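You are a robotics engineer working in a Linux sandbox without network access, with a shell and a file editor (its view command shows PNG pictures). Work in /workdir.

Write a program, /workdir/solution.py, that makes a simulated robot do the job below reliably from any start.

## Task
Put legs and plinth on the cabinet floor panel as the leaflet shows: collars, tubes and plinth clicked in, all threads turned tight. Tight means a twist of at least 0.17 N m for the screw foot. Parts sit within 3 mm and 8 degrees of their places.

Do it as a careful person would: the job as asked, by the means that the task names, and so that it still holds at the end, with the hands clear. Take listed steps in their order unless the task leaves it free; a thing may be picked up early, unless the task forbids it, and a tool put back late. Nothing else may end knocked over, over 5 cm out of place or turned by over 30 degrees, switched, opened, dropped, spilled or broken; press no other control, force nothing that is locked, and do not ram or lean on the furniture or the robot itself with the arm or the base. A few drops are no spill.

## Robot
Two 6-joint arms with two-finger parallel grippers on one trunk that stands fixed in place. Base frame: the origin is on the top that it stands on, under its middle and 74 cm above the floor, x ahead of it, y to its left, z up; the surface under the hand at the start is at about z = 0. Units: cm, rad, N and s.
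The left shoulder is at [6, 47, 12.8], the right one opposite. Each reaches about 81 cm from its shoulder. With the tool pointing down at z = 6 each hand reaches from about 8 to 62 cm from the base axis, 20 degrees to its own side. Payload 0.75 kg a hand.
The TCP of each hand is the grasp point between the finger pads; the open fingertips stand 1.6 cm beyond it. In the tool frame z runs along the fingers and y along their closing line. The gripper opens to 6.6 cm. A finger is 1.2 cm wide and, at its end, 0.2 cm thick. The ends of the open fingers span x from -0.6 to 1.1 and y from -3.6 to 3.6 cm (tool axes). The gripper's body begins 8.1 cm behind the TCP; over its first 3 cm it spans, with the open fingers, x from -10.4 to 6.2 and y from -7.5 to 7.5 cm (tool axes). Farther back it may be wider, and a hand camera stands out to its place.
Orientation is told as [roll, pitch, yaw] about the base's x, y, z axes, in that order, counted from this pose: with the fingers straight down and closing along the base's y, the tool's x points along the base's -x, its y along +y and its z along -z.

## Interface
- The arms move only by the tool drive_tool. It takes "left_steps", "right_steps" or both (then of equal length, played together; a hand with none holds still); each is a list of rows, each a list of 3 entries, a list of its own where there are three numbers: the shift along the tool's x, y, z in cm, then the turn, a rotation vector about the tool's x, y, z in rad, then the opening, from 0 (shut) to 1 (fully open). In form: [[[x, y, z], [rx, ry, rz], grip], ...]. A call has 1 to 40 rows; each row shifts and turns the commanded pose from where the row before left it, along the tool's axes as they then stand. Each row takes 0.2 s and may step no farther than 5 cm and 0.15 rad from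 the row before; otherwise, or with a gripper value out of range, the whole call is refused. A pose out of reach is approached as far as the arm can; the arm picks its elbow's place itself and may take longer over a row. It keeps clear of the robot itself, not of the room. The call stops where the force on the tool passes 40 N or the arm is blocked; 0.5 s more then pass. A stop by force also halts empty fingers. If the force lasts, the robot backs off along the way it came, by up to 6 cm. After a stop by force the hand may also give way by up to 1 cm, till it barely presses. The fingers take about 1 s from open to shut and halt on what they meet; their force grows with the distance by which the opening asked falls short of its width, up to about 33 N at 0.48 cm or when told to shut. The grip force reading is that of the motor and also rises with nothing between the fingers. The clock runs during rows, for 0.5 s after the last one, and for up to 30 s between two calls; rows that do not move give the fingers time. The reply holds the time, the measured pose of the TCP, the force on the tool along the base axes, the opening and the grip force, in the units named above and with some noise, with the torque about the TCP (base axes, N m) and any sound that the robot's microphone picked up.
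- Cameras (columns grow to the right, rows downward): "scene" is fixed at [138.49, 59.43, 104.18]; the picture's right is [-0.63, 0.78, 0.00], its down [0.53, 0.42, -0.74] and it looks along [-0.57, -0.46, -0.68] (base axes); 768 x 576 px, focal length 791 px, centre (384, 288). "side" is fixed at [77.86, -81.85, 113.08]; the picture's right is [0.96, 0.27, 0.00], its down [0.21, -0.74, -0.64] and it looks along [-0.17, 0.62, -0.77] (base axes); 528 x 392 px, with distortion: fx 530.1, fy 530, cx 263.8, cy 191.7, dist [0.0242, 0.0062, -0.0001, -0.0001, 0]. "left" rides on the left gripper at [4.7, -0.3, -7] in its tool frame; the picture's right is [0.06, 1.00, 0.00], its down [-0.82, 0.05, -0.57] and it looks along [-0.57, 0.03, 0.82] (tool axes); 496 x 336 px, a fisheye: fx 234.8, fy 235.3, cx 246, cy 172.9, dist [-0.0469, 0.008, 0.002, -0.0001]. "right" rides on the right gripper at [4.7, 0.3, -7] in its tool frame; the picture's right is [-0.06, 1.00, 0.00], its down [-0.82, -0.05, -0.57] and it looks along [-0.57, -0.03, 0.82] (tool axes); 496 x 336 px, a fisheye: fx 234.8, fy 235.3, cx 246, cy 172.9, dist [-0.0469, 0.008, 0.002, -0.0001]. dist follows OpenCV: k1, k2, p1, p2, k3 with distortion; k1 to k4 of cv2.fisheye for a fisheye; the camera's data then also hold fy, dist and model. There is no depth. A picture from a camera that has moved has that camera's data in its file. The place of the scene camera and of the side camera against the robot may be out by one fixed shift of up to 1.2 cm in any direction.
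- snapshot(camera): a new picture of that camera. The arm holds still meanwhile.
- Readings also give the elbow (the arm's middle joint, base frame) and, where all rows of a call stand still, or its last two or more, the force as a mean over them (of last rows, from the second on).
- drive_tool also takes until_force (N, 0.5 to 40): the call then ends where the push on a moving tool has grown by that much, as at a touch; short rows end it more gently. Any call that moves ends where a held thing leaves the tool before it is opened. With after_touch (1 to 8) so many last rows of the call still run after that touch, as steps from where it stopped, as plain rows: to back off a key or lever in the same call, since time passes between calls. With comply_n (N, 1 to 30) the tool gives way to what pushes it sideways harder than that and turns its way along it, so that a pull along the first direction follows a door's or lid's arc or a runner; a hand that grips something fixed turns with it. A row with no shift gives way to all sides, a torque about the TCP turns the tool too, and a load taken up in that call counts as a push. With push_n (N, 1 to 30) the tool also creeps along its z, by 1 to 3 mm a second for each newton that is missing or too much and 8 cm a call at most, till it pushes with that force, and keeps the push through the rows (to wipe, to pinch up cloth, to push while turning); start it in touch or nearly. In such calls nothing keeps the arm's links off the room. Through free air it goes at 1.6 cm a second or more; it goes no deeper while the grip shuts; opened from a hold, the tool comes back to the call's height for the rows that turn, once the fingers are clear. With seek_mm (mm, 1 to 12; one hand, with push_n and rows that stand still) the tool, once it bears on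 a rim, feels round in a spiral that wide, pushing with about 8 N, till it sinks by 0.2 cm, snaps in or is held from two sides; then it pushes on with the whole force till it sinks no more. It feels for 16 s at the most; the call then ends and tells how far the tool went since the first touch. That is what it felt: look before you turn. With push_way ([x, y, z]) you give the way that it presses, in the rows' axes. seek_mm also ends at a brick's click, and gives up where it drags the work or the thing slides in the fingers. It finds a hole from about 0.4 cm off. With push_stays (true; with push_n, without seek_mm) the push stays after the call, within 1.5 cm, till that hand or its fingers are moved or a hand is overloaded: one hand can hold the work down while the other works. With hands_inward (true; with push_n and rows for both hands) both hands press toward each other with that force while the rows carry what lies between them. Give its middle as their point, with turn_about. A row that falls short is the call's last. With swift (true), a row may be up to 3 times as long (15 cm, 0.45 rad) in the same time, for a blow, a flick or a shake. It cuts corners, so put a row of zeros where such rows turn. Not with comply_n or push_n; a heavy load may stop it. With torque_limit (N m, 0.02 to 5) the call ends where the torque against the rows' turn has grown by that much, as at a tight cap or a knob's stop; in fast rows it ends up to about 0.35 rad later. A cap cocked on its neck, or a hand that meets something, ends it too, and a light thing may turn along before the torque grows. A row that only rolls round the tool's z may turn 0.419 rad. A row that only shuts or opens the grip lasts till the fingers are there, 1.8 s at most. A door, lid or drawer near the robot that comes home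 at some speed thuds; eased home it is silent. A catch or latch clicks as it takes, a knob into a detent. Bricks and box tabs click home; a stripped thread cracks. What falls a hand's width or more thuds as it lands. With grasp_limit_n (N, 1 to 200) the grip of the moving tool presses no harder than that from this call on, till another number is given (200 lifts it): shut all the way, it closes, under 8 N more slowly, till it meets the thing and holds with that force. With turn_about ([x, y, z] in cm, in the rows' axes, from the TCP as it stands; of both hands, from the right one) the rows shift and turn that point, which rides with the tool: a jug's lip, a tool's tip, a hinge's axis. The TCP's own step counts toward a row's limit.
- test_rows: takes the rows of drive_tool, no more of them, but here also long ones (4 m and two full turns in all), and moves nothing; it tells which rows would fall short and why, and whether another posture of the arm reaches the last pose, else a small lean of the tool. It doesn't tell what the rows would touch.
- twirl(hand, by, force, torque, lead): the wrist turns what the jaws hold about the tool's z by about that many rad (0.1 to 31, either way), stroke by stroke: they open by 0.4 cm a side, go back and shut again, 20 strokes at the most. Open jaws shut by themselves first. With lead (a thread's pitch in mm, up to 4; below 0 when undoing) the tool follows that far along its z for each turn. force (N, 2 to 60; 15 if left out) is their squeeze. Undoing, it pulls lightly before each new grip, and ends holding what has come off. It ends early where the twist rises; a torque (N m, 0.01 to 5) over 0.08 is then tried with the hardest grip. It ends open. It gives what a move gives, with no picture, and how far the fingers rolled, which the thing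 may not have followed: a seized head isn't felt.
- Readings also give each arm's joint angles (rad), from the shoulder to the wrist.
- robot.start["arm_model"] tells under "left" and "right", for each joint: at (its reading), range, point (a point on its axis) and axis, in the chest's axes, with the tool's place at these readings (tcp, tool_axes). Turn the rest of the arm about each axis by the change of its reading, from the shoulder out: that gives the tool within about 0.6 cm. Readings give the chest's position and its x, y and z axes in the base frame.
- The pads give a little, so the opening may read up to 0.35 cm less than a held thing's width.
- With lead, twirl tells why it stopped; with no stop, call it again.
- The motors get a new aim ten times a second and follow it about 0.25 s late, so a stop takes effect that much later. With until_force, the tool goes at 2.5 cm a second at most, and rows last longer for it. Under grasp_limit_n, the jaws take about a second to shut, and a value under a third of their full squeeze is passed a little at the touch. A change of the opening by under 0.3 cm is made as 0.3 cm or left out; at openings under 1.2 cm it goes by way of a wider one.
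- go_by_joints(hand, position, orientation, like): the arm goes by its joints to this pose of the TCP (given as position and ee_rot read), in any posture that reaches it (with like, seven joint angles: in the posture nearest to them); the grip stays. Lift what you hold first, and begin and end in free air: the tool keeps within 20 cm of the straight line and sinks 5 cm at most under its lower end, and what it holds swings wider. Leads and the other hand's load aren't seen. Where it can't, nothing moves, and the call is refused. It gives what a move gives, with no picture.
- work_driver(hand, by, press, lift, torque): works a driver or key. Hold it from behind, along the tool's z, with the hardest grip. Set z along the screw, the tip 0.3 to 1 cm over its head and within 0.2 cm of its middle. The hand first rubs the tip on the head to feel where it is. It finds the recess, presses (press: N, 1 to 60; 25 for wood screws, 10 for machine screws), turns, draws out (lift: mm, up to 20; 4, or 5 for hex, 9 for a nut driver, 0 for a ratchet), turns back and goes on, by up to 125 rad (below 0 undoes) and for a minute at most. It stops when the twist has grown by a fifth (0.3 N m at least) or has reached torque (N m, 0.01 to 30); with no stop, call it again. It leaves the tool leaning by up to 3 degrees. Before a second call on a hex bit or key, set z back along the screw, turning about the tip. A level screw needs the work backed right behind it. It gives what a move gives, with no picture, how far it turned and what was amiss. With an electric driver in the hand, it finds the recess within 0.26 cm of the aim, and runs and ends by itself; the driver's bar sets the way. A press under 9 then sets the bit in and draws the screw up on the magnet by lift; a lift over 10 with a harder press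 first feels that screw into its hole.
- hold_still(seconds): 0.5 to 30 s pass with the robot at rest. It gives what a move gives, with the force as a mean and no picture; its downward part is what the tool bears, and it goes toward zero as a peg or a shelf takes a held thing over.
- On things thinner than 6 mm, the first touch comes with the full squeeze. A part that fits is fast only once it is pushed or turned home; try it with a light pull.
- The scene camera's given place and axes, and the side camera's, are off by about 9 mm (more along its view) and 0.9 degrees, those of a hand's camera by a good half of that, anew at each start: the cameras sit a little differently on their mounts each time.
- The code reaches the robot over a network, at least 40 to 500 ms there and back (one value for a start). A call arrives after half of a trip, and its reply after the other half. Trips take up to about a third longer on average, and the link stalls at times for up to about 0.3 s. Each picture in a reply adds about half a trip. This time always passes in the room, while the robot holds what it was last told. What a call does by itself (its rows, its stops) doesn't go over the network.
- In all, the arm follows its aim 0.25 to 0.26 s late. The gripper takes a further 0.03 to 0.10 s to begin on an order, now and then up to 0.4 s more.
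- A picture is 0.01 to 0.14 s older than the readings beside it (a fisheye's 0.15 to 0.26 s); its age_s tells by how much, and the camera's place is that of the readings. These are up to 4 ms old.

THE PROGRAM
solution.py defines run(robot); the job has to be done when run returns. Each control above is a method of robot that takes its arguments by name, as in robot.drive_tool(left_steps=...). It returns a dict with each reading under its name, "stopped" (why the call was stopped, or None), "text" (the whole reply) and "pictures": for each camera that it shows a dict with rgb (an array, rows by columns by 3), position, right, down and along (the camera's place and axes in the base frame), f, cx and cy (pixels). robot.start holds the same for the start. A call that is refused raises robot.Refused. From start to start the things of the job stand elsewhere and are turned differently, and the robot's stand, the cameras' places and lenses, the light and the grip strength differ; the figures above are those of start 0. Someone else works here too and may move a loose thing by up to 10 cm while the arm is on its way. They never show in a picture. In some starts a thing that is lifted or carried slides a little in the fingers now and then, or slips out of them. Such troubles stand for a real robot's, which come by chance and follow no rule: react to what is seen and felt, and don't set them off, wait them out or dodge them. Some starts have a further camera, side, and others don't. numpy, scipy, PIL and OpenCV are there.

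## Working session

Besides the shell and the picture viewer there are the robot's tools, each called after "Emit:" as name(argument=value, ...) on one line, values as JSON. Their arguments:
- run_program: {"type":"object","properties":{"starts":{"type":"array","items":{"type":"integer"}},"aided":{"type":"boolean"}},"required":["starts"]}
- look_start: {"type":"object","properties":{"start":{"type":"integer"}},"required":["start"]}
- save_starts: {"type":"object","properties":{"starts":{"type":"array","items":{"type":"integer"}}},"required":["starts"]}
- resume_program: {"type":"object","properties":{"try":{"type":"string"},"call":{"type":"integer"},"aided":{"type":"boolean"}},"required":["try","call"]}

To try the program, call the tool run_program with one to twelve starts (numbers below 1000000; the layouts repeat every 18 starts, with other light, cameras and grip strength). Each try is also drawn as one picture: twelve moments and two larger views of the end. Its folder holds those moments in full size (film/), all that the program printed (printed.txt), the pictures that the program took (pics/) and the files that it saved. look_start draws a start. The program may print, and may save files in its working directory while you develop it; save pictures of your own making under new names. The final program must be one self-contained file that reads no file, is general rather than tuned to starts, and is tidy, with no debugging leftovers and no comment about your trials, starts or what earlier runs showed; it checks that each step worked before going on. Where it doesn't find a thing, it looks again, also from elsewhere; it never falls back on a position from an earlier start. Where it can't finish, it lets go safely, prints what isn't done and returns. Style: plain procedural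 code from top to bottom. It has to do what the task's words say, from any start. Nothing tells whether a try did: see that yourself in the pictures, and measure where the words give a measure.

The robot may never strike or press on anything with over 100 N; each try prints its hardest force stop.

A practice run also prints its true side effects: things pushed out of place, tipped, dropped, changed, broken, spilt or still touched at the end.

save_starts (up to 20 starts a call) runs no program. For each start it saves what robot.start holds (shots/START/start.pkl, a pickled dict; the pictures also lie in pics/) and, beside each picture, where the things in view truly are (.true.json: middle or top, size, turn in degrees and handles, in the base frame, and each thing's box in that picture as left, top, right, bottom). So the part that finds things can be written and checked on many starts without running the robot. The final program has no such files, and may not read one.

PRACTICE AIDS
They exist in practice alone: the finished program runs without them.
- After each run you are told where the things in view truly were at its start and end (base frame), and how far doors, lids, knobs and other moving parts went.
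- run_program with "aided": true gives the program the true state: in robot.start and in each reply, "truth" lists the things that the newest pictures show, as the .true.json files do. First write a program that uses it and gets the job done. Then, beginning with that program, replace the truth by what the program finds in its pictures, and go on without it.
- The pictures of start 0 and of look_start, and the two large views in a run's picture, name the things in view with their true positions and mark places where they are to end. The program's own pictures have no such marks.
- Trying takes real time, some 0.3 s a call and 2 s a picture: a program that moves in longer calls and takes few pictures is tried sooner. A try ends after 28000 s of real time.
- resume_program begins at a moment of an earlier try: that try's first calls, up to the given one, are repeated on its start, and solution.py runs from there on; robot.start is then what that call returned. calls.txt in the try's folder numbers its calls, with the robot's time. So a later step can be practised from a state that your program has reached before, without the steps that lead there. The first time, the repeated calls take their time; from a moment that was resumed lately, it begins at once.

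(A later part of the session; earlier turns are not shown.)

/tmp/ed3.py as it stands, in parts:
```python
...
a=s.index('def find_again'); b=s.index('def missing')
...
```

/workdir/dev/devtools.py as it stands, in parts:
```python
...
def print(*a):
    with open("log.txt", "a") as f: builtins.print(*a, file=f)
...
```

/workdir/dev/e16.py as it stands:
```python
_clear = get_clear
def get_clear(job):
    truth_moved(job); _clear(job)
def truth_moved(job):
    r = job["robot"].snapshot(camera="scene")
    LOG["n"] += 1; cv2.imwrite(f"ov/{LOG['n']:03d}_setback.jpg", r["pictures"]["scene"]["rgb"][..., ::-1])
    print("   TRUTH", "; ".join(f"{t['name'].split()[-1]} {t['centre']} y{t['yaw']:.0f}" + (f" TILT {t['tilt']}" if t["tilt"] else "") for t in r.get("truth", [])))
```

```bash
cd /workdir; sed -n 1480,1984p solution.py
```

```text
def seat(job, kind, hole, height=None):
    """Where a part belongs, or that pose at another height over the panel."""
    panel = job["panel"]["T"]
    height = HOME[kind] if height is None else height
    if kind != "plinth":
        return panel @ pose(HOLES[hole] + height * UP)
    a, b = (put(inv(panel) @ part_in(job, "clip", h)["T"], SOCKET) for h in (0, 2))
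    return panel @ pose(np.r_[(a + b)[:2] / 2, height], rot(UP * np.arctan2(a[0] - b[0], b[1] - a[1])))


def part_in(job, kind, hole):
    return next((t for t in job["things"] if t["kind"] == kind and t.get("hole") == hole), None)


def unsettle_panel(job):
    job["panel"]["spread"] = job["panel"]["spread"] + level(0.25, 0.015)


def press_home(job, arm, goal, clicks, most=37):
    """Press the held part down harder and harder, till the job's count of clicks has passed `clicks`, and ease off.

    The elbow's aim is eased so that the force that is read stays upright."""
    hand = arm["hand"]
    reply = bear_down(job, arm, solve(arm, goal @ inv(arm["in_hand"])), goal[:3, 3], 4, 2)
    out = np.array([np.cos(bearing(arm, goal[:3, 3])), np.sin(bearing(arm, goal[:3, 3])), 0])
    for force in (9, 14, 19, 23, 26, 29, 31, 33, 35, 36, 37, 37, 37):
        if job["snaps"] > clicks or reply["stopped"] or force > most:
            break
        read = np.array(reply[hand + "_mean force"])
        J = slopes_at(arm, arm["q"], arm["in_hand"])[1]
        torque = -J[2] * np.clip(force - read[2], -3, 7) + 0.7 * (out @ J[:3]) * (read @ out) * [0, 1, 1, 0, 0, 0]
        reply = drive(job, arm, [arm["aim"] + torque / 100 / STIFFNESS], 3)
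    bear_down(job, arm, arm["q"], goal[:3, 3], 0)


def press_plinth(job, arm, clicks):
    """Press the hooked-in plinth home. It swings lengthwise with its clips and clicks only near the middle,
    so shift it to and fro, farther each time; some 3 mm of each shift are lost in play."""
    plinth = arm["held"]
    to_middle, hooked_at = put(inv(plinth["T"]), job["panel"]["T"][:3, 3])[1], plinth["T"][2, 3]
    for shift, most in ((to_middle, 37), (0.7, 31), (-1.1, 31), (1.5, 31), (-1.9, 31)):
        goal = pose(np.r_[put(plinth["T"], [0, shift, 0])[:2], hooked_at], plinth["T"][:3, :3])
        trim(job, arm, arm["in_hand"], shifted(goal, -0.1 * UP), np.array([0.1, 0.1, 0.2, 0.02, 0.02, 0.02]), tries=3)
        press_home(job, arm, goal, clicks, most)
        if job["snaps"] > clicks:
            return
    raise Setback("the plinth does not click in")


def goes_in(job, arm, entry, peck):
    """Lower the held part on the mouth of a seat, a peck aside, and tell whether it has gone in."""
    part = arm["held"]
    turns = [0.01, 0.02, 0.004] if part["kind"] == "plinth" else [0.02, 0.02, 0.1 if part["kind"] in ROUND else 0.015]
    land(job, arm, shifted(entry, rot(UP * bearing(arm, entry[:3, 3])) @ peck), np.r_[0.08, 0.08, 0.08, turns], 0.6)
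    unsettle_panel(job)
    for _ in range(2):
        if part["T"][2, 3] > entry[2, 3] - 0.45:
            drive(job, arm, [arm["aim"] - 0.04 * slopes_at(arm, arm["q"], arm["in_hand"])[1][2] / STIFFNESS], 2)
    return part["T"][2, 3] < entry[2, 3] - 0.42


def back_out(job, arm, entry):
    bear_down(job, arm, arm["q"], entry[:3, 3], 0, 0)
    rise(job, arm, entry[2, 3] + 1.5 - arm["held"]["T"][2, 3])


def put_in(job, carry, hole):
    """Lead the held part into its seat, peck by peck, and take it as far down as it goes."""
    arm, part = carry["arm"], carry["part"]
    kind, clicks = part["kind"], job["snaps"]
    for n, peck in enumerate(PECKS):
        bring_over(job, carry, seat(job, kind, hole, MOUTH[kind]), 2 if n else 3)
        if peck.any():
            look(job, arm)
        else:
            look_at_held(job, arm)
        entry = turned_to_suit(carry, seat(job, kind, hole, MOUTH[kind]))
        if goes_in(job, arm, entry, peck):
            goal = turned_to_suit(carry, seat(job, kind, hole, HOME[kind] + THREAD * (kind == "foot")))
            follow(job, arm, line_to(arm, goal @ inv(arm["in_hand"]), 0.5), 1)
            if kind in ("clip", "foot"):
                bear_down(job, arm, solve(arm, goal @ inv(arm["in_hand"])), goal[:3, 3], 2)
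                if part["T"][2, 3] < goal[2, 3] + 0.35:
                    return goal
            elif kind == "plinth" and part["T"][2, 3] < goal[2, 3] + 0.45:
                press_plinth(job, arm, clicks)
            else:
                press_home(job, arm, goal, clicks)
        if job["snaps"] > clicks and kind not in ("clip", "foot"):
            return turned_to_suit(carry, seat(job, kind, hole))
        back_out(job, arm, entry)
    raise Setback(f"a {kind} does not go into its seat")


def sinks_into_stand(job, arm, stand):
    """Lower the held plinth into its stand's two slots, rocking it where only one takes it, and tell whether it is down."""
    if goes_in(job, arm, shifted(stand, SLOT_DEPTH * UP), np.zeros(3)):
        for across in (0, 0.6, -0.6, 1, -1, 0):
            follow(job, arm, line_to(arm, stand @ pose([across, 0, 0]) @ inv(arm["in_hand"]), 0.5), 1)
            if arm["held"]["T"][2, 3] < stand[2, 3] + 0.5:
                return True
    return False


def put_back_plinth(job, carry):
    """Lead the held plinth back into its stand, by the posture in which the arm took it."""
    arm, plinth, entry = carry["arm"], carry["part"], shifted(carry["source"], SLOT_DEPTH * UP)
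    for n, across in enumerate(0.13 * np.array([0, 1, -1, 0, 2, -2, 1, -1, 3, -3, 2, -2, 4, -4, 0])):
        if n:
            back_out(job, arm, entry)
        bring_over(job, carry, entry, 2)
        succeeds(look_at_held, job, arm)
        stand = forward(arm["real"], carry["posture"])[0] @ arm["as_taken"] @ pose([across, 0, 0])
        if sinks_into_stand(job, arm, stand):
            let_go(job, arm)
            plinth["T"], plinth["spread"] = carry["source"], level(0.2, 0.005)
            return lift_clear(job, arm)
    raise Setback("the plinth does not go back into its stand")


def askew(job, clip):
    """The turn that would point a clip's lug at the plinth's edge."""
    return wrap(yaw_of(job["panel"]["T"]) - yaw_of(clip["T"]))


def straighten_clip(job, arm):
    """Turn the held clip on its tube till its lug points at the plinth's edge."""
    clip = arm["held"]
    for _ in range(3):
        look_at_held(job, arm)
        off = askew(job, clip)
        if abs(off) < 0.012:
            break
        trim(job, arm, arm["in_hand"], nudged(clip["T"], np.r_[0, 0, 0, UP * off]), np.array([0.1, 0.1, 0.1, 0.02, 0.02, 0.006]), tries=3)


def leave_in_seat(job, arm, hole, height):
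    part = arm["held"]
    let_go(job, arm)
    part["T"], part["hole"] = pose(np.r_[seat(job, part["kind"], hole)[:2, 3], height], rot(UP * yaw_of(part["T"]))), hole
    if part["kind"] == "clip":
        refit(look(job, arm), part, ON_TUBE)
    lift_clear(job, arm)


def fit_part(job, kind, hole):
    """Bring a loose part of a kind to a hole's leg, by as many carries as it takes, and leave it in its seat."""
    for _ in range(6):
        carry = next_carry(job, loose_parts(job, kind), seat(job, kind, hole))
        arm = carry["arm"]
        take_hold(job, carry)
        lift_clear(job, arm)
        check_hold(arm)
        if not carry["last"]:
            set_down(job, carry)
            continue
        goal = put_in(job, carry, hole)
        if kind == "clip":
            straighten_clip(job, arm)
        return leave_in_seat(job, arm, hole, goal[2, 3])
    raise Setback(f"a {kind} does not get to its place")


# ---------------------------------------------------------------- screwing a foot down

THREAD = 0.9
# How far a foot is counted to sink for each radian of a stroke: a little less than its thread's pitch gives.
FALL = 0.95 * 0.3 / (2 * np.pi)
SEATED = 0.25
TIGHT = 0.23
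LIGHT_SQUEEZES = (6, 9, 12)
TIGHT_SQUEEZES = (14, 14, 14, 14, 15, 15, 16, 16, 16)
# Where the foot's rim lies between the pads during a stroke, from the usual grip point, in the tool's axes.
RIM_GRIP = np.array([0.25, 0, 0.1])
# How far at most a stroke draws the panel back toward where it first lay.
PULL = 0.6


def plan_strokes(job, foot):
    """The arm, the tilt and the azimuths, falling, of the longest stroke round a foot that stays clear and has reach to spare."""
    options = []
    for arm in job["arms"].values():
        out = bearing(arm, foot["T"][:3, 3])
        farther = shifted(foot["T"], [np.cos(out), np.sin(out), 0])
        cost = np.maximum(grasp_costs(job, arm, foot, farther, 0), grasp_costs(job, arm, foot, shifted(foot["T"], -THREAD * UP), 0))
        cost += 4 * np.maximum(cost - 2.6, 0)
        first = int(round((out - yaw_of(foot["T"])) / AZIMUTHS[1])) + 8
        order = np.arange(first, first - 17, -1)
        for tilt, costs in zip(TILTS, cost[order % len(AZIMUTHS)].T):
            options += [(b - a - 1.5 * costs[a:b].max(), arm, tilt, order[a:b] * AZIMUTHS[1])
                        for a in range(14) for b in range(a + 4, 18) if np.isfinite(costs[a:b].max())]
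    if not options:
        raise Setback("no hand can turn a foot")
    return max(options, key=lambda o: o[0])[1:]


def rim_pose(foot, azimuth, tilt):
    return grasp_poses("foot", foot["T"], azimuth, tilt) @ pose(-RIM_GRIP)


def height_left(job, foot):
    """How far a foot is believed still to have to go down."""
    return foot["T"][2, 3] - seat(job, "foot", foot["hole"])[2, 3]


def swing(job, arm, foot, azimuth, tilt, squeeze=0, pull=np.zeros(3)):
    """Go round a foot to an azimuth, with open fingers or gripping it and moving it by `pull` on the way."""
    along = tool_pose(arm)[:3, 1]
    way = wrap(yaw_of(foot["T"]) + azimuth + np.pi / 2 - np.arctan2(along[1], along[0]))
    qs = [arm["q"]]
    for f in np.linspace(0, 1, int(abs(way) / 0.135) + 2)[1:]:
        qs.append(solve(arm, shifted(rim_pose(foot, azimuth - (1 - f) * way, tilt), f * pull), qs[-1]))
    arm["grip"] = float(squeeze == 0)
    rows = rows_through(arm, [], 1) + rows_through(arm, leading_aims(arm, qs), 1, 1.3)
    return play(job, arm, rows, grasp_limit_n=squeeze or 200)


def stroke(job, arm, foot, azimuths, tilt, squeeze, most_pull=0):
    """Look, line the open fingers up round a foot, turn it through the azimuths and swing back.

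    On the way the foot is drawn by up to `most_pull` toward where its leg first stood, so that the panel does not creep.
    Returns the twist at the stroke's end as the last joint bears it, or nan if the fingers had no proper hold."""
    unsettle_panel(job)
    look(job, arm)
    trim(job, arm, PAD, rim_pose(foot, azimuths[0], tilt) @ PAD, np.array([0.25, 0.25, 0.25, 0.04, 0.04, 0.1]), tries=3)
    pull = (put(job["panel_at_first"], HOLES[foot["hole"]]) - foot["T"][:3, 3]) * [1, 1, 0]
    pull *= min(0.4, most_pull / (np.linalg.norm(pull) + 1e-9))
    reply = swing(job, arm, foot, azimuths[-1], tilt, squeeze, pull)
    held, axis = grips(arm, "foot") and not reply["stopped"], read_pose(reply, arm["hand"])[:3, 2]
    swing(job, arm, foot, azimuths[0], tilt)
    return reply[arm["hand"] + "_moment"] @ axis / axis[2] if held or not squeeze else np.nan


def run_down(job, arm, foot, azimuths, tilt, squeeze):
    """Give a foot as many turns as its thread still takes, with a light squeeze that slips at the thread's end."""
    swing(job, arm, foot, azimuths[0], tilt)
    misses = 0
    while height_left(job, foot) > 1e-3:
        if np.isfinite(stroke(job, arm, foot, azimuths, tilt, squeeze, PULL)):
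            foot["T"] = shifted(foot["T"], -UP * min(FALL * (azimuths[0] - azimuths[-1]), height_left(job, foot)))
        else:
            misses += 1
        if misses > 3:
            raise Setback("the fingers miss a foot's rim")


def tighten(job, arm, foot, azimuths, tilt):
    """Make strokes under which the fingers slip, till two have met enough twist beyond what the empty hand reads.

    Returns the lesser of those twists, or zero."""
    swing(job, arm, foot, azimuths[0], tilt)
    idle, twists = np.mean([stroke(job, arm, foot, azimuths, tilt, 0) for _ in range(2)]), []
    for squeeze in TIGHT_SQUEEZES:
        twist = stroke(job, arm, foot, azimuths, tilt, squeeze) - idle
        if twist > TIGHT:
            twists.append(twist)
        if len(twists) == 2:
            return min(twists)
    return 0.0


def measure_foot(job, foot):
    """Measure with the fixed camera how high a foot stands in its tube."""
    unsettle_panel(job)
    refit(look_from_afar(job, "scene"), foot, covariance([0.03, 0.03, 0.6], 1e-3), (6, 4, 3, 2, 2))
    height = HOME["foot"] + np.clip(height_left(job, foot), 0, THREAD)
    foot["T"] = pose(seat(job, "foot", foot["hole"], height)[:3, 3], foot["T"][:3, :3])


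def screw_down(job, foot):
    """Run a foot down its thread by long strokes, tighten it by short ones, and see that it is down. Returns the twist."""
    for squeeze in LIGHT_SQUEEZES:
        arm, tilt, azimuths = plan_strokes(job, foot)
        middle = len(azimuths) // 2
        make_way(job, arm)
        arm["grip"] = 1.0
        travel(job, arm, above(arm, rim_pose(foot, azimuths[middle], tilt), 3))
        unsettle_panel(job)
        look(job, arm)
        follow(job, arm, line_to(arm, rim_pose(foot, azimuths[middle], tilt)))
        run_down(job, arm, foot, azimuths, tilt, squeeze)
        twist = tighten(job, arm, foot, azimuths[max(middle - 2, 0):middle + 3], tilt)
        lift_clear(job, arm)
        park(job, arm)
        measure_foot(job, foot)
        if twist and height_left(job, foot) < SEATED:
            return twist
    raise Setback("a foot does not get tight")


# ---------------------------------------------------------------- keeping the clips straight for the plinth

def look_at_lug(job, clip):
    """The view of a seated clip's lug from beyond the nearer end of the panel."""
    side = np.sign(HOLES[clip["hole"], 1])
    p = put(job["panel"]["T"], HOLES[clip["hole"]] + [SOCKET[0], 5 * side, 14])
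    arm = min(job["arms"].values(), key=lambda arm: np.linalg.norm(p - arm["model"]["points"][1]))
    make_way(job, arm)
    arm["grip"] = 1.0
    travel(job, arm, above(arm, pose(p, approach(yaw_of(job["panel"]["T"]) - side * np.pi / 2, 0.3)), 0), 3)
    unsettle_panel(job)
    return look(job, arm)


def find_lug(views, nearest, clip):
    """Turn a seated clip to where the views show its lug, and fit it closely to the nearest of them."""
    bare = [(pic, C, [dict(t, shape=t["shape"][:1]) if t is clip else t for t in things]) for pic, C, things in views]
    lugs = [thing("lug", clip["T"] @ pose(R=rot(UP * yaw))) for yaw in np.radians(np.arange(0, 360, 5))]
    scores = np.array([match_outline(bare, lug, (0, 0)) for lug in lugs])
    if scores.max() > max(scores[0] + 0.1, 0.27):
        clip["T"] = lugs[scores.argmax()]["T"]
    refit(nearest, clip, ON_TUBE, (9, 6, 4, 3, 2, 2))


def inspect_clips(job):
    """Look from both ends of the panel which way the clips point. Returns the views, and the clip that is most askew."""
    clips, panel = [t for t in job["things"] if t["kind"] == "clip"], job["panel"]
    looks = [(look_from_afar(job, "scene"), panel["T"])] + [(look_at_lug(job, clip), panel["T"]) for clip in clips]
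    # Each look adjusts the panel a little; the earlier cameras go with it.
    views = [(pic, panel["T"] @ inv(then) @ C, things) for (pic, C, things), then in looks]
    for clip, nearest in zip(clips, views[1:]):
        find_lug(views, nearest, clip)
    return views, max(clips, key=lambda clip: abs(askew(job, clip)))


def turn_clip(job, clip, turn):
    """Grip a seated clip under its foot, and turn it by as much of an angle as one grip allows."""
    here, carries = both_hands(job, clip, clip["T"]), []
    for most in (0.4, 0.8):
        goal = clip["T"] @ pose(R=rot(UP * np.clip(turn, -most, most)))
        carries.append(cheapest_carry(job, clip, here, goal, both_hands(job, clip, goal)))
    carry = carries[int(carries[1]["cost"] < carries[0]["cost"] + DETOUR)]
    if not np.isfinite(carry["cost"]):
        raise Setback("no hand can turn a clip")
    arm = carry["arm"]
    take_hold(job, carry, 11)
    follow(job, arm, line_to(arm, pose(clip["T"][:3, 3], carry["goal"][:3, :3]) @ inv(arm["in_hand"])), 1)
    unsettle_panel(job)
    if abs(askew(job, clip)) < 0.15:
        straighten_clip(job, arm)
    leave_in_seat(job, arm, clip["hole"], carry["goal"][2, 3])


def true_up_clips(job):
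    """See that both clips still point at the plinth's edge, and turn back any that does not. Returns the last views."""
    for _ in range(10):
        views, clip = inspect_clips(job)
        if abs(askew(job, clip)) < 0.07:
            return views
        turn_clip(job, clip, askew(job, clip))
    raise Setback("a clip does not get straight")


# ---------------------------------------------------------------- the job

# The leaflet's steps; within a step the holes come in the order that leaves the hands most room.
STEPS = ([("collar", hole) for hole in (3, 2, 1, 0)] + [("tube", hole) for hole in (3, 1, 2, 0)] + [("clip", hole) for hole in (0, 2)]
         + [("foot", hole) for hole in (1, 0, 3, 2)] + [("plinth", 0)])
# Rounds of places over a hand's own half of the board, and tilts, to look from.
LOOKOUTS = [[((-6, 12, 17), 0.45), ((-16, 32, 20), 0.05)], [((-7, 32, 19), 0.4), ((-17, 14, 20), 0.1)], [((-12, 21, 18), 0.5), ((-19, 43, 19), 0.1)]]


def fixed_cameras(job):
    return [camera for camera in job["robot"].start["pictures"] if camera not in HANDS]


def measure_mounts(job):
    """Find where each hand's camera sits; where the fingers do not stand out from the room, try against another background."""
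    for hand, arm in job["arms"].items():
        fits = [fit_mount(picture(job["robot"].start["pictures"][hand]), arm["told_mount"], arm["width"])]
        if fits[0][1] < 0.7:
            park(job, arm)
            fits.append(fit_mount(snapshot(job, hand), arm["told_mount"], arm["width"]))
        arm["mount"] = max(fits, key=lambda f: f[1])[0]


def locate_kit(job):
    """Find the board with the panel and the plinth: by a fixed camera, or else by any camera once the arms are out of the way."""
    for n, camera in enumerate(fixed_cameras(job) * 2 + list(HANDS)):
        if n == len(fixed_cameras(job)):
            for arm in job["arms"].values():
                park(job, arm)
        things = find_kit(snapshot(job, camera))
        if things:
            job["things"], (job["panel"], job["board"], job["plinth"]) = things, things
            job["panel"]["spread"], job["plinth"]["spread"], job["panel_at_first"] = level(0.2, 0.01), level(0.2, 0.005), things[0]["T"]
            job["kept_clear"] = [{"kind": "leaflet", "T": job["board"]["T"], "shape": LEAFLET_ROOM}]
            job["scene"] = look_from_afar(job, "scene")[1]
            return
    raise Setback("the panel is not to be seen")


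def look_over(job, arm, lookouts):
    """The views of a hand's camera from some places over its half of the board."""
    board, views = job["board"]["T"], []
    side = np.sign(put(inv(board), arm["model"]["points"][1])[1])
    make_way(job, arm)
    arm["grip"] = 1.0
    for place, tilt in lookouts:
        p = put(board, np.array(place) * [1, side, 1])
        travel(job, arm, above(arm, pose(p, approach(bearing(arm, p), tilt)), 0), 3)
        try:
            views.append(look(job, arm))
        except Setback as trouble:
            print(f"Looking from elsewhere, as {trouble}.")
    park(job, arm)
    return views


def survey(job):
    """Find all loose parts afresh, from more and more places for as long as one is missing."""
    job["things"] = [t for t in job["things"] if t["kind"] not in KIT or "hole" in t]
    job["panel"]["spread"] = level(1.0, 0.04)
    views = []
    for lookouts in LOOKOUTS:
        look_from_afar(job, "scene")
        views += [view for arm in job["arms"].values() for view in look_over(job, arm, lookouts)]
        views += [look_from_afar(job, camera) for camera in fixed_cameras(job)[:1 if lookouts is LOOKOUTS[0] else None]]
        find_parts(job, views)
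        if not any(missing(job, kind) for kind in KIT):
            return


def put_down(job, arm):
    lift_clear(job, arm)
    find_panel_again(job)
    if arm["held"] is job["plinth"]:
        put_back_plinth(job, arm["carry"])
    else:
        set_down(job, plan_putting_down(job, arm["carry"]))


def withdraw(job, arm):
    """Open the fingers if they are shut on something, and take the hand up and away."""
    if arm["held"] is not None:
        arm["held"].update(held=False, T=arm["carry"]["source"])
        arm["held"] = None
    if arm["grip"] == 0 and arm["width"] > 0.6:
        set_grip(job, arm, arm["width"] + 1.8)
    rise(job, arm, 17 - tool_pose(arm)[2, 3])
    park(job, arm)


def get_clear(job):
    """Put down what a hand still holds, and park both hands."""
    for arm in job["arms"].values():
        if arm["held"] is not None and "hole" not in arm["held"] and arm["width"] > 0.6:
            succeeds(put_down, job, arm)
        if not arm["parked"]:
            succeeds(withdraw, job, arm)


def name_of(kind, hole):
    return kind if kind == "plinth" else f"{kind} {hole + 1}"


def fit_leg_part(job, kind, hole):
    if part_in(job, kind, hole) is None:
        fit_part(job, kind, hole)
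    elif kind == "foot":
        measure_foot(job, part_in(job, kind, hole))
    if kind == "foot":
        return f"is down and tight, at a twist of {screw_down(job, part_in(job, kind, hole)):.2f} N m or more"
    return "is on its tube" if kind == "clip" else "has clicked in"


def fit_plinth(job):
    if "hole" not in job["plinth"]:
        find_again(true_up_clips(job), [job["plinth"]], (0.45, 10.5), 0.02)
        fit_part(job, "plinth", 0)
    if abs(askew(job, inspect_clips(job)[1])) > 0.14:
        raise Setback("a clip has turned away from the plinth")
    return "has clicked in"


def do_step(job, kind, hole):
    if job["setbacks"]:
        find_panel_again(job)
    if job["setbacks"] or not known_parts(job):
        survey(job)
    outcome = fit_plinth(job) if kind == "plinth" else fit_leg_part(job, kind, hole)
    print(f"The {name_of(kind, hole)} {outcome}.")


def assemble(job, to_do):
    """Work off the steps. After a setback, get clear, look at everything again and have another go."""
    locate_kit(job)
    measure_mounts(job)
    while to_do and job["setbacks"] < 5:
        if succeeds(do_step, job, *to_do[0]):
            del to_do[0]
            job["setbacks"] = 0
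        else:
            get_clear(job)
            job["setbacks"] += 1


def run(robot):
    job = {"robot": robot, "snaps": 0, "setbacks": 0, "things": [], "kept_clear": [],
           "arms": {hand: new_arm(robot.start, hand) for hand in HANDS}}
    to_do = list(STEPS)
    succeeds(assemble, job, to_do)
    get_clear(job)
    print("Not done: " + ", ".join(name_of(*step) for step in to_do) + "." if to_do else "Legs and plinth are fitted.")
```

```bash
cd /workdir; ls runs | tail -50 | tr '\n' ' '; echo; ls runs/$(ls runs | tail -1) | head -30; grep -rl "slipped out" runs --include=printed.txt | head -30; echo; grep -rh "Setback\|Not done" runs --include=printed.txt | sed 's/[0-9.-]\+//g' | sort | uniq -c | sort -rn | head -40
```

```text
035_start3605 035_start3606 035_start3607 035_start3608 035_start3609 035_start3614 035_start3615 036_start3600 036_start3605 036_start3606 036_start3615 037_start3606 038_start1 038_start14 038_start3600 038_start3605 038_start3606 038_start3615 039_start1 039_start14 039_start3600 039_start3605 039_start3615 039_start7 040_start10 040_start14 040_start3600 040_start3605 040_start3606 040_start3615 041_start1 041_start10 041_start14 041_start3600 041_start3605 041_start3606 041_start3615 041_start7 042_start5400 042_start5401 042_start5402 042_start5403 042_start5404 042_start5405 042_start5406 042_start5407 042_start5408 042_start5409 042_start5410 042_start5411 
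calls.txt
film
film.png
pics
printed.txt
solution.py
runs/042_start5405/printed.txt

      6 Setback: a part is not to be found
      4 Setback: no hand can take a plinth to its place
      4 Setback: a clip is not where it was seen
      3 Setback: a collar is not where it was seen
      2 Setback: a foot is not where it was seen
      1 Setback: the right hand's picture does not match the kit
      1 Setback: the right hand has no proper hold of a collar
      1 Setback: something lies where a plinth was to stand
      1 Setback: a plinth does not go into its seat
      1 Setback: a foot has slipped out of the left hand
      1 Setback: a collar does not go into its seat
      1 Setback: a clip does not go into its seat
      1 Not done: plinth
      1 Not done: foot , plinth
      1 <run_path>Setback: the right arm does not reach [     ]
      1     raise Setback(f"the {arm['hand']} arm does not reach {T[:, ]round()}")
```

```bash
cd /workdir; cat dev/final.py; cat dev/build.sh; ls dev; nproc; free -g | head -2; df -h /workdir | tail -1
```

```text
# builds the tidy program: final.py [out]
import glob,sys,re,ast
src=''.join(open(f).read() for f in sorted(glob.glob('/workdir/dev/p[0-9]*.py')))
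lines=[l for l in src.split('\n') if not l.strip().startswith('trace(') and not l.endswith('# dev')]
src='\n'.join(lines)
src=re.sub(r'\n*(# -{20,} [^\n]*)\n+',r'\n\n\n\1\n\n',src)
src=re.sub(r'(# -{20,} [^\n]*)\n\n(def |class )',r'\1\n\n\2',src)
src=open('/workdir/dev/head.txt').read()+src.lstrip('\n').rstrip('\n')+'\n'
ast.parse(src); assert not re.search(r'(?<!np\.)trace\(',src)
open(sys.argv[1] if len(sys.argv)>1 else '/workdir/solution.py','w').write(src)
print(len(src.split('\n')),'lines')
#!/bin/bash
# usage: build.sh experiment.py  -> solution.py with the development helpers
cd /workdir; cat dev/p[0-9]*.py dev/devtools.py $1 > solution.py; python3 -c "import ast;ast.parse(open('solution.py').read())"
an1.py
an10.py
an11.py
an12.py
an2.py
an3.py
an4.py
an5.py
an6.py
an7.py
an8.py
an9.py
ba.py
build.sh
cp.sh
devtools.py
dv.py
e1.py
e10.py
e11.py
e12.py
e13.py
e14.py
e15.py
e16.py
e17.py
e18.py
e19.py
e2.py
e20.py
e3.py
e4.py
e5.py
e6.py
e7.py
e8.py
e9.py
explore2.py
final.py
fing.py
head.txt
holes0.py
mont.py
off.py
old_screw.txt
p1_geom.py
p2_kin.py
p3_shapes.py
p4_fit.py
p4b_find.py
p5_arm.py
p6_move.py
p7_plan.py
p8_steps.py
p8t_screw.py
p8u_clips.py
p9_job.py
parts.py
plot.py
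scr.py
scr2.py
seq.py
solution_035.py
solution_042.py
sub.py
summ.py
t1.py
t10.py
t11.py
t12.py
t13.py
t14.py
t15.py
t16.py
t17.py
t18.py
t19.py
t2.py
t20.py
t21.py
t22.py
t23.py
t24.py
t25.py
t26.py
t27.py
t28.py
t29.py
t3.py
t30.py
t31.py
t32.py
t33.py
t34.py
t35.py
t36.py
t37.py
t38.py
t39.py
t4.py
t40.py
t41.py
t5.py
t6.py
t7.py
t8.py
t9.py
2
               total        used        free      shared  buff/cache   available
Mem:               3           0           3           0           0           3
/dev/vda        252G   23G   59G  29% /
```

```bash
cd /workdir/runs/042_start5405; cat printed.txt | head -60; wc -l calls.txt; ls pics | wc -l; ls film; head -5 calls.txt
```

```text
The collar 4 has clicked in.
The collar 3 has clicked in.
Setback: a collar is not where it was seen.
The collar 2 has clicked in.
The collar 1 has clicked in.
The tube 4 has clicked in.
The tube 2 has clicked in.
The tube 3 has clicked in.
The tube 1 has clicked in.
The clip 1 is on its tube.
The clip 3 is on its tube.
The foot 2 is down and tight, at a twist of 0.35 N m or more.
The foot 1 is down and tight, at a twist of 0.44 N m or more.
Setback: a foot has slipped out of the left hand.
The foot 4 is down and tight, at a twist of 0.32 N m or more.
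Setback: a part is not to be found.
Setback: a part is not to be found.
Setback: a part is not to be found.
Setback: a part is not to be found.
Setback: a part is not to be found.
Not done: foot 3, plinth.
1028 calls.txt
610
00_0s.png
01_180s.png
02_640s.png
03_1206s.png
04_1663s.png
05_1979s.png
06_2060s.png
07_2137s.png
08_2198s.png
09_2229s.png
10_2278s.png
11_2307s.png
1 0.2 s snapshot
2 3.9 s snapshot
3 4.8 s snapshot
4 6.2 s go_by_joints
5 8.7 s drive_tool
```

```bash
cd /workdir; for d in runs/031_* runs/035_* runs/042_*; do echo "== $d: $(grep -h 'Setback\|Not done\|Looking from\|Going on' $d/printed.txt | tr '\n' '|' | cut -c1-400)  calls $(wc -l < $d/calls.txt) last: $(tail -1 $d/calls.txt | cut -c1-60)"; done
```

```text
== runs/031_start2016:   calls 988 last: 988 2172.2 s drive_tool
== runs/031_start2018:   calls 1048 last: 1048 2311.4 s drive_tool
== runs/031_start2021:   calls 977 last: 977 2432.7 s drive_tool
== runs/031_start2022:   calls 973 last: 973 2284.6 s drive_tool
== runs/031_start2023:   calls 494 last: 494 847.4 s snapshot
== runs/031_start2025:   calls 952 last: 952 2353.3 s drive_tool
== runs/031_start2026:   calls 988 last: 988 2098.6 s drive_tool
== runs/031_start2027:   calls 978 last: 978 2427.7 s drive_tool
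== runs/031_start2028:   calls 956 last: 956 2045.3 s drive_tool
== runs/031_start2029:   calls 978 last: 978 2129.1 s drive_tool
== runs/031_start2032:   calls 995 last: 995 2212.7 s drive_tool
== runs/031_start2033:   calls 1039 last: 1039 2268.0 s drive_tool
== runs/035_start3600: Setback: a foot is not where it was seen.|Setback: a foot is not where it was seen.|Setback: a part is not to be found.|  calls 1098 last: 1098 2487.9 s drive_tool
== runs/035_start3601:   calls 908 last: 908 2109.0 s drive_tool
== runs/035_start3602: Setback: a clip is not where it was seen.|  calls 947 last: 947 2281.5 s drive_tool
== runs/035_start3603: Setback: the right hand has no proper hold of a collar.|  calls 933 last: 933 2234.4 s drive_tool
== runs/035_start3604:   calls 945 last: 945 2081.2 s drive_tool
== runs/035_start3605: Setback: a collar does not go into its seat.|Setback: a collar is not where it was seen.|  calls 1084 last: 1084 2383.8 s drive_tool
== runs/035_start3606: Setback: a clip is not where it was seen.|Setback: a plinth does not go into its seat.|Setback: something lies where a plinth was to stand.|Setback: no hand can take a plinth to its place.|Setback: no hand can take a plinth to its place.|Setback: no hand can take a plinth to its place.|Setback: no hand can take a plinth to its place.|Not done: plinth.|  calls 1323 last: 1323 3008.8 s drive_tool
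== runs/035_start3607:   calls 919 last: 919 2107.9 s drive_tool
== runs/035_start3608: Setback: the right hand's picture does not match the kit.|  calls 922 last: 922 2168.2 s drive_tool
== runs/035_start3609:   calls 942 last: 942 2463.0 s drive_tool
== runs/035_start3614: Setback: a clip is not where it was seen.|  calls 898 last: 898 2271.0 s drive_tool
== runs/035_start3615: Setback: a clip does not go into its seat.|  calls 1105 last: 1105 2513.1 s drive_tool
== runs/042_start5400:   calls 920 last: 920 2298.4 s drive_tool
== runs/042_start5401: Setback: a collar is not where it was seen.|  calls 929 last: 929 2150.1 s drive_tool
== runs/042_start5402:   calls 917 last: 917 2098.8 s drive_tool
== runs/042_start5403:   calls 935 last: 935 2086.8 s drive_tool
== runs/042_start5404: Setback: a clip is not where it was seen.|  calls 981 last: 981 2234.3 s drive_tool
== runs/042_start5405: Setback: a collar is not where it was seen.|Setback: a foot has slipped out of the left hand.|Setback: a part is not to be found.|Setback: a part is not to be found.|Setback: a part is not to be found.|Setback: a part is not to be found.|Setback: a part is not to be found.|Not done: foot 3, plinth.|  calls 1028 last: 1028 2306.5 s snapshot
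== runs/042_start5406:   calls 919 last: 919 2101.3 s drive_tool
== runs/042_start5407:   calls 925 last: 925 2190.3 s drive_tool
== runs/042_start5408:   calls 857 last: 857 2249.4 s drive_tool
== runs/042_start5409:   calls 915 last: 915 2106.2 s drive_tool
== runs/042_start5410:   calls 935 last: 935 2164.3 s drive_tool
== runs/042_start5411:   calls 952 last: 952 2205.5 s drive_tool
```

```bash
cd /workdir/runs/042_start5405; awk '{print}' calls.txt | grep -n "" | awk 'NF>4' | head -20; ls pics | sed -n 1,5p; ls pics | grep -v json | awk -F_ '{print $1"_"$2}' | tr '\n' ' ' | fold -w 200 | tail -12
```

```text
000_left.json
000_left.png
000_right.json
000_right.png
000_scene.json
png 522_right.png 526_right.png 530_right.png 533_right.png 536_right.png 539_right.png 542_right.png 546_right.png 549_right.png 552_right.png 555_right.png 558_right.png 562_right.png 565_right.png 
568_right.png 571_right.png 574_right.png 577_right.png 581_right.png 584_right.png 587_right.png 590_right.png 593_right.png 596_right.png 600_right.png 603_right.png 606_right.png 609_right.png 612_
right.png 615_right.png 619_right.png 622_right.png 625_right.png 628_right.png 631_right.png 634_right.png 639_right.png 642_right.png 645_right.png 648_right.png 651_right.png 656_scene.png 659_left
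.png 661_left.png 663_left.png 667_left.png 676_right.png 678_right.png 680_right.png 686_right.png 703_right.png 706_right.png 709_right.png 712_right.png 716_right.png 719_right.png 722_right.png 72
5_right.png 728_right.png 732_right.png 735_right.png 738_right.png 742_right.png 745_right.png 749_right.png 752_right.png 757_scene.png 760_left.png 762_left.png 764_left.png 771_scene.png 772_scene
.png 775_left.png 777_left.png 781_right.png 783_right.png 785_scene.png 786_scene.png 789_left.png 791_left.png 795_right.png 797_right.png 799_scene.png 800_side.png 801_scene.png 804_left.png 806_l
eft.png 810_right.png 812_right.png 814_scene.png 815_side.png 818_left.png 820_left.png 822_left.png 827_left.png 837_left.png 840_left.png 843_left.png 846_left.png 849_left.png 853_left.png 856_lef
t.png 859_left.png 862_left.png 865_left.png 868_left.png 872_left.png 875_left.png 879_left.png 882_left.png 885_left.png 888_left.png 892_left.png 896_left.png 899_left.png 902_left.png 907_scene.pn
g 908_scene.png 909_scene.png 912_left.png 914_left.png 918_right.png 920_right.png 922_scene.png 923_scene.png 926_left.png 928_left.png 932_right.png 934_right.png 936_scene.png 937_side.png 938_sce
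ne.png 941_left.png 943_left.png 947_right.png 949_right.png 951_scene.png 952_side.png 953_scene.png 954_scene.png 957_left.png 959_left.png 963_right.png 965_right.png 967_scene.png 968_scene.png 97
1_left.png 973_left.png 977_right.png 979_right.png 981_scene.png 982_side.png 983_scene.png 986_left.png 988_left.png 992_right.png 994_right.png 996_scene.png 997_side.png 998_scene.png 999_scene.pn
g 
```

View /workdir/runs/042_start5405/film.png

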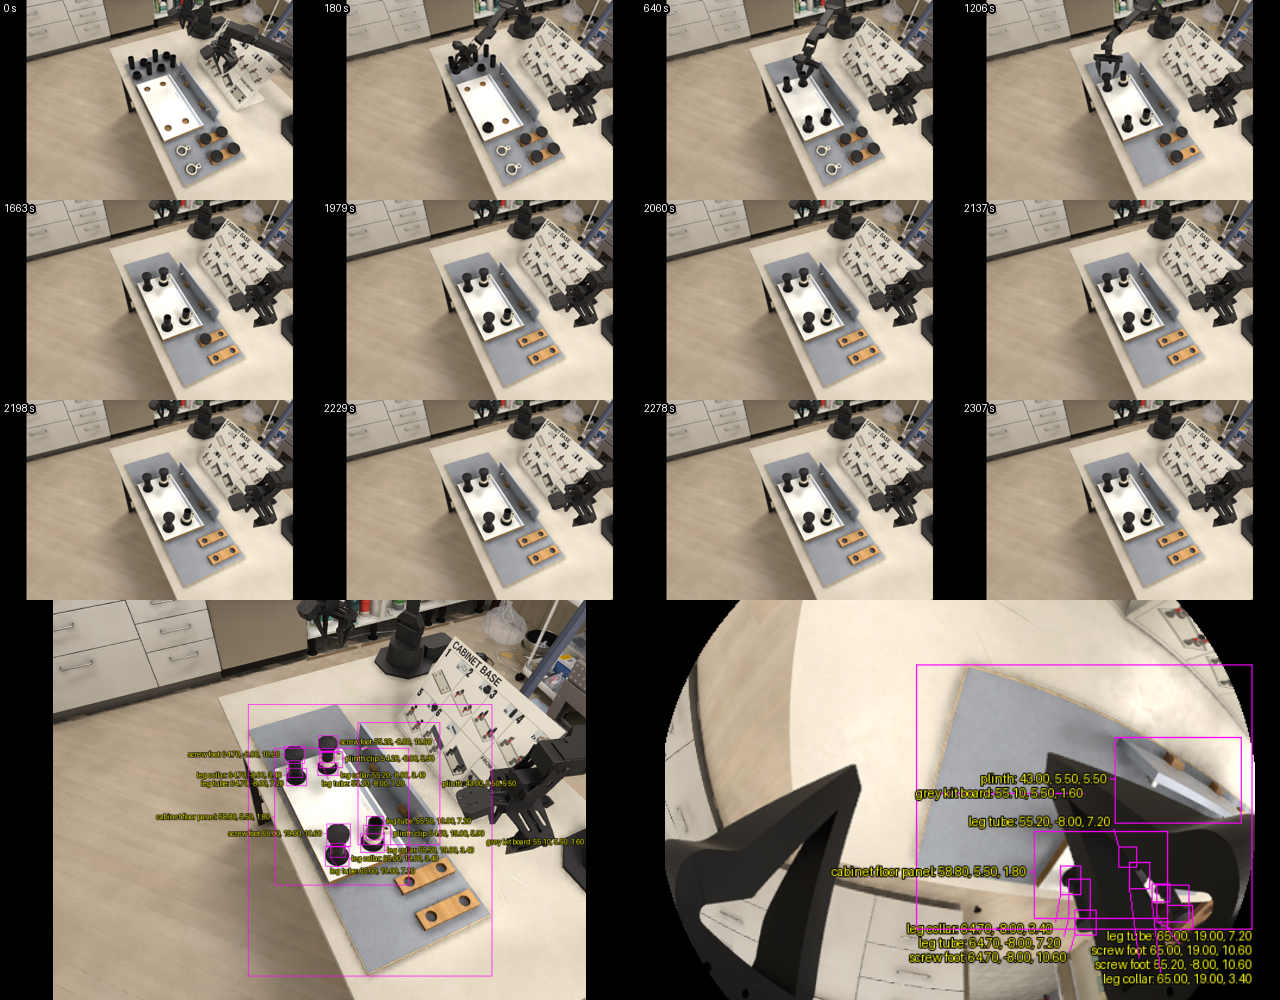

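```bash
cd /workdir; python3 -m pyflakes --version 2>&1 | head -1; python3 -m black --version 2>&1 | head -1; python3 - <<'E'
import ast,collections
src=open('solution.py').read(); tree=ast.parse(src)
loads=collections.Counter(n.id for n in ast.walk(tree) if isinstance(n,ast.Name) and isinstance(n.ctx,ast.Load))
for n in tree.body:
    if isinstance(n,(ast.FunctionDef,ast.ClassDef)) and not loads[n.name]: print('unused def',n.name)
    if isinstance(n,ast.Assign):
        for t in ast.walk(n):
            if isinstance(t,ast.Name) and isinstance(t.ctx,ast.Store) and t.id.isupper() and not loads[t.id]: print('unused const',t.id)
    if isinstance(n,ast.FunctionDef):
        l={x.id for x in ast.walk(n) if isinstance(x,ast.Name) and isinstance(x.ctx,ast.Load)}
        s={x.id for x in ast.walk(n) if isinstance(x,ast.Name) and isinstance(x.ctx,ast.Store)}|{a.arg for a in n.args.args}
        u=s-l-{'_'}
        if u: print('unused in',n.name,u)
L=src.split('\n')
for w in (100,120,125,130,135,140): print(w,sum(len(l)>w for l in L))
import re
keys=collections.Counter(re.findall(r'"([a-z_]+)"',src)); print([k for k,v in keys.items() if v==1])
E
grep -n "lean_of" dev/p*.py dev/devtools.py dev/e16.py dev/e20.py; cat dev/sub.py
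```

```text
python3.13: No module named pyflakes
python3.13: No module named black
unused def lean_of
unused const MAT_TOP
unused in look_from_afar {'seen'}
unused def run
100 225
120 69
125 42
130 24
135 16
140 6
['position', 'down', 'along', 'dist', 'point', 'axis', 'tcp', 'tool_axes', '_position', '_ee_rot', 'blade', 'left', 'arm_model', 'text', 'heard', 'snap', 'click', 'pop', '_steps', 'posture', 'last', '_moment', 'leaflet']
dev/p1_geom.py:66:def lean_of(T):
def sub(p, pairs):
    p='/workdir/dev/'+p
    s=open(p).read()
    for a,b in pairs:
        assert s.count(a)==1,(p,a,s.count(a))
        s=s.replace(a,b)
    open(p,'w').write(s)
```

```bash
cd /workdir; sed -n 756,775p runs/042_start5405/calls.txt; awk 'length>130{print FILENAME":"FNR":"length": "$0}' dev/p[0-9]*.py | grep -v "trace(" | cut -c1-220
```

```text
756 1685.2 s drive_tool
757 1685.4 s snapshot
758 1686.7 s snapshot
759 1692.2 s go_by_joints
760 1695.9 s drive_tool
761 1696.1 s snapshot
762 1698.3 s drive_tool
763 1698.5 s snapshot
764 1700.8 s drive_tool
765 1701.0 s snapshot
766 1702.7 s drive_tool
767 1704.7 s drive_tool
768 1706.7 s drive_tool
769 1710.4 s drive_tool
770 1710.7 s snapshot
771 1712.5 s drive_tool
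772 1714.0 s drive_tool
773 1715.1 s drive_tool
774 1716.6 s drive_tool
775 1717.6 s drive_tool
dev/p3_shapes.py:36:137:     "panel": [dict(box((-10.5, 10.5), (-19, 19), (-1.8, 0), WOOD), top=WHITE, patch=((-9.8, -18.7), (-8.4, 18.7), STRIPE), holes=HOLES)],
dev/p3_shapes.py:48:132:                  for x, w, z in (((-1.6, -1.5), 1.2, (0.9, 3.5)), ((-1.5, 0.4), 0.5, (1.4, 1.9)), ((-0.35, 0.35), 0.35, (0, 1.4)))],
dev/p3_shapes.py:176:135: BODY_POINTS = np.vstack([box_points((-3.5, 2.7), (-7.5, 7.5), (-13, -8.1), 1.6), box_points((2.7, 6.2), (-1.8, 1.8), (-10, -5.8), 1.2),
dev/p3_shapes.py:177:138:                          box_points((-10.4, -3.5), (-2.5, 2.5), (-14, -8.1), 2.0), box_points((-3.5, 3.5), (-3.5, 3.5), (-23, -13), 2.5)])
dev/p4_fit.py:56:135:     off = np.maximum(np.abs(bright[:, :-8] - np.log(a.mean(1) + 15)[:, None]), np.abs(bright[:, 8:] - np.log(b.mean(1) + 15)[:, None]))
dev/p4_fit.py:78:139:     return P, np.stack([((project(pic, put(to_camera, P + 0.01 * e)) - edges["uv"]) * edges["normal"]).sum(1) * 100 for e in np.eye(3)], 1)
dev/p4b_find.py:164:131:     find_again([(pic, job["scene"], job["things"])], [job["panel"]] + [t for t in job["things"] if "hole" in t], (10.5, 10.5), 0.1)
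dev/p4b_find.py:178:145:             turned = [thing(kind, pose(part["T"][:3, 3], rot(UP * yaw))) for yaw in np.radians(np.arange(0, 360, 15 if kind == "clip" else 360))]
dev/p5_arm.py:96:140:         things[k]["spread"] = after[6 + 6 * j:12 + 6 * j, 6 + 6 * j:12 + 6 * j] + level(0.03, 1e-4 if things[k]["kind"] in ROUND else 0.003)
dev/p5_arm.py:111:137:     C, _, seen = fit(pic, camera_pose(pic), things, covariance(2, 0.025), {0: job["panel"]["spread"]}, used, (24, 16, 12, 8, 5, 3, 2, 2))
dev/p5_arm.py:126:141:     line = np.log(sample(cv2.GaussianBlur(pic["image"], (0, 0), 0.8), edges["uv"][:, None] + edges["normal"][:, None] * steps[:, None]) + 15)
dev/p6_move.py:47:132:         note(job, job["robot"].go_by_joints(hand=arm["hand"], position=T[:3, 3].tolist(), like=np.insert(arm["aim"], 2, 0).tolist(),
dev/p6_move.py:135:139:             step = np.linalg.solve((A * moving).T @ (A * moving) + np.diag([2e4, 3e3, 3e3, 500, 500, 500]), (A * moving).T @ (e / allowed))
dev/p7_plan.py:61:132:         cost[ok] = np.where(clear > 0.3, 1.5 * np.maximum(2.0 - clear, 0) ** 2 + 0.25 * np.maximum(3.0 - spare[ok], 0) ** 2, np.inf)
dev/p7_plan.py:62:141:     return cost + 0.5 * swing ** 2 + 0.6 * (TILTS - 0.25) ** 2 + 15 * np.maximum(0.45 - bent, 0) ** 2 + 0.4 * np.maximum(3.5 - elbow, 0) ** 2
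dev/p7_plan.py:111:136:     """Stops on the panel where a part can change hands or be gripped anew, with their costs up to the goal by one more stop at most."""
dev/p7_plan.py:173:136:     carry = min((cheapest_carry(job, part, here, *stop) for part, here in zip(parts, heres) for stop in stops), key=lambda c: c["cost"])
dev/p8_steps.py:5:155: PECKS = 0.22 * np.array([(0, 0, 0), (-1, 0, 0), (1, 0, 0), (0, 1, 0), (0, -1, 0), (0, 0, 0), (-1.8, 0, 0), (-1, 1, 0), (-1, -1, 0), (1, 1, 0), (1, -1, 0)])
dev/p8_steps.py:70:141:     trim(job, arm, PAD, above(arm, grasp_poses(kind, part["T"], azimuth, tilt), 3) @ PAD, np.array([0.3, 0.3, 1, 0.05, 0.05, 0.05]), tries=3)
dev/p8_steps.py:284:138:         trim(job, arm, arm["in_hand"], nudged(clip["T"], np.r_[0, 0, 0, UP * off]), np.array([0.1, 0.1, 0.1, 0.02, 0.02, 0.006]), tries=3)
dev/p8t_screw.py:24:132:         cost = np.maximum(grasp_costs(job, arm, foot, farther, 0), grasp_costs(job, arm, foot, shifted(foot["T"], -THREAD * UP), 0))
dev/p9_job.py:6:134: STEPS = ([("collar", hole) for hole in (3, 2, 1, 0)] + [("tube", hole) for hole in (3, 1, 2, 0)] + [("clip", hole) for hole in (0, 2)]
dev/p9_job.py:9:149: LOOKOUTS = [[((-6, 12, 17), 0.45), ((-16, 32, 20), 0.05)], [((-7, 32, 19), 0.4), ((-17, 14, 20), 0.1)], [((-12, 21, 18), 0.5), ((-19, 43, 19), 0.1)]]
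dev/p9_job.py:36:136:             job["panel"]["spread"], job["plinth"]["spread"], job["panel_at_first"] = level(0.2, 0.01), level(0.2, 0.005), things[0]["T"]
```

```bash
cd /workdir/runs/042_start5405; awk '$4=="snapshot"{print $1, $2}' calls.txt > /tmp/a.txt; ls pics | grep png | grep -v '^000' | sort -n > /tmp/b.txt; wc -l /tmp/a.txt /tmp/b.txt; paste /tmp/a.txt /tmp/b.txt | awk '$1>640 && $1<830' | tr '\t' ' ' | tr '\n' ';' | fold -w 220; echo; cat pics/764_left.json | head -c 900; echo; awk '$1>=738 && $1<=762' calls.txt | tr '\n' ';'
```

```text
 301 /tmp/a.txt
 301 /tmp/b.txt
 602 total
649 1332.0 703_right.png;652 1338.5 706_right.png;655 1356.8 709_right.png;658 1374.9 712_right.png;661 1393.1 716_right.png;664 1411.2 719_right.png;667 1429.5 722_right.png;670 1447.2 725_right.png;673 1465.8 728_right
.png;676 1483.9 732_right.png;679 1502.6 735_right.png;682 1520.4 738_right.png;686 1541.4 742_right.png;689 1549.8 745_right.png;692 1558.3 749_right.png;695 1567.7 752_right.png;700 1582.7 757_scene.png;703 1589.7 760_
left.png;705 1592.2 762_left.png;707 1594.7 764_left.png;714 1608.5 771_scene.png;715 1611.4 772_scene.png;718 1616.4 775_left.png;720 1620.5 777_left.png;724 1627.2 781_right.png;726 1631.4 783_right.png;728 1634.1 785_
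scene.png;729 1636.5 786_scene.png;732 1641.0 789_left.png;734 1644.5 791_left.png;738 1651.3 795_right.png;740 1655.0 797_right.png;742 1658.9 799_scene.png;743 1660.0 800_side.png;744 1663.5 801_scene.png;747 1668.6 80
4_left.png;749 1672.8 806_left.png;753 1678.8 810_right.png;755 1683.0 812_right.png;757 1685.4 814_scene.png;758 1686.7 815_side.png;761 1696.1 818_left.png;763 1698.5 820_left.png;765 1701.0 822_left.png;770 1710.7 827
_left.png;780 1723.8 837_left.png;783 1728.9 840_left.png;786 1741.7 843_left.png;789 1754.5 846_left.png;792 1767.5 849_left.png;795 1779.6 853_left.png;798 1792.1 856_left.png;801 1805.1 859_left.png;804 1818.3 862_lef
t.png;807 1831.1 865_left.png;810 1844.0 868_left.png;814 1857.6 872_left.png;817 1870.6 875_left.png;820 1883.6 879_left.png;823 1896.5 882_left.png;826 1909.5 885_left.png;829 1922.7 888_left.png;
{"position": [38.96, 38.52, 7.27], "right": [0.8388, 0.5439, -0.0252], "down": [0.175, -0.2254, 0.9584], "along": [0.5156, -0.8084, -0.2843], "f": 234.8, "cx": 246.0, "cy": 172.9, "fy": 235.3, "dist": [-0.0469, 0.008, 0.002, -0.0001], "model": "fisheye", "age_s": 0.151}
738 1651.3 s snapshot;739 1654.8 s drive_tool;740 1655.0 s snapshot;741 1658.7 s drive_tool;742 1658.9 s snapshot;743 1660.0 s snapshot;744 1663.5 s snapshot;745 1665.3 s go_by_joints;746 1668.5 s drive_tool;747 1668.6 s snapshot;748 1672.6 s drive_tool;749 1672.8 s snapshot;750 1674.9 s drive_tool;751 1675.8 s go_by_joints;752 1678.7 s drive_tool;753 1678.8 s snapshot;754 1682.8 s drive_tool;755 1683.0 s snapshot;756 1685.2 s drive_tool;757 1685.4 s snapshot;758 1686.7 s snapshot;759 1692.2 s go_by_joints;760 1695.9 s drive_tool;761 1696.1 s snapshot;762 1698.3 s drive_tool;
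```

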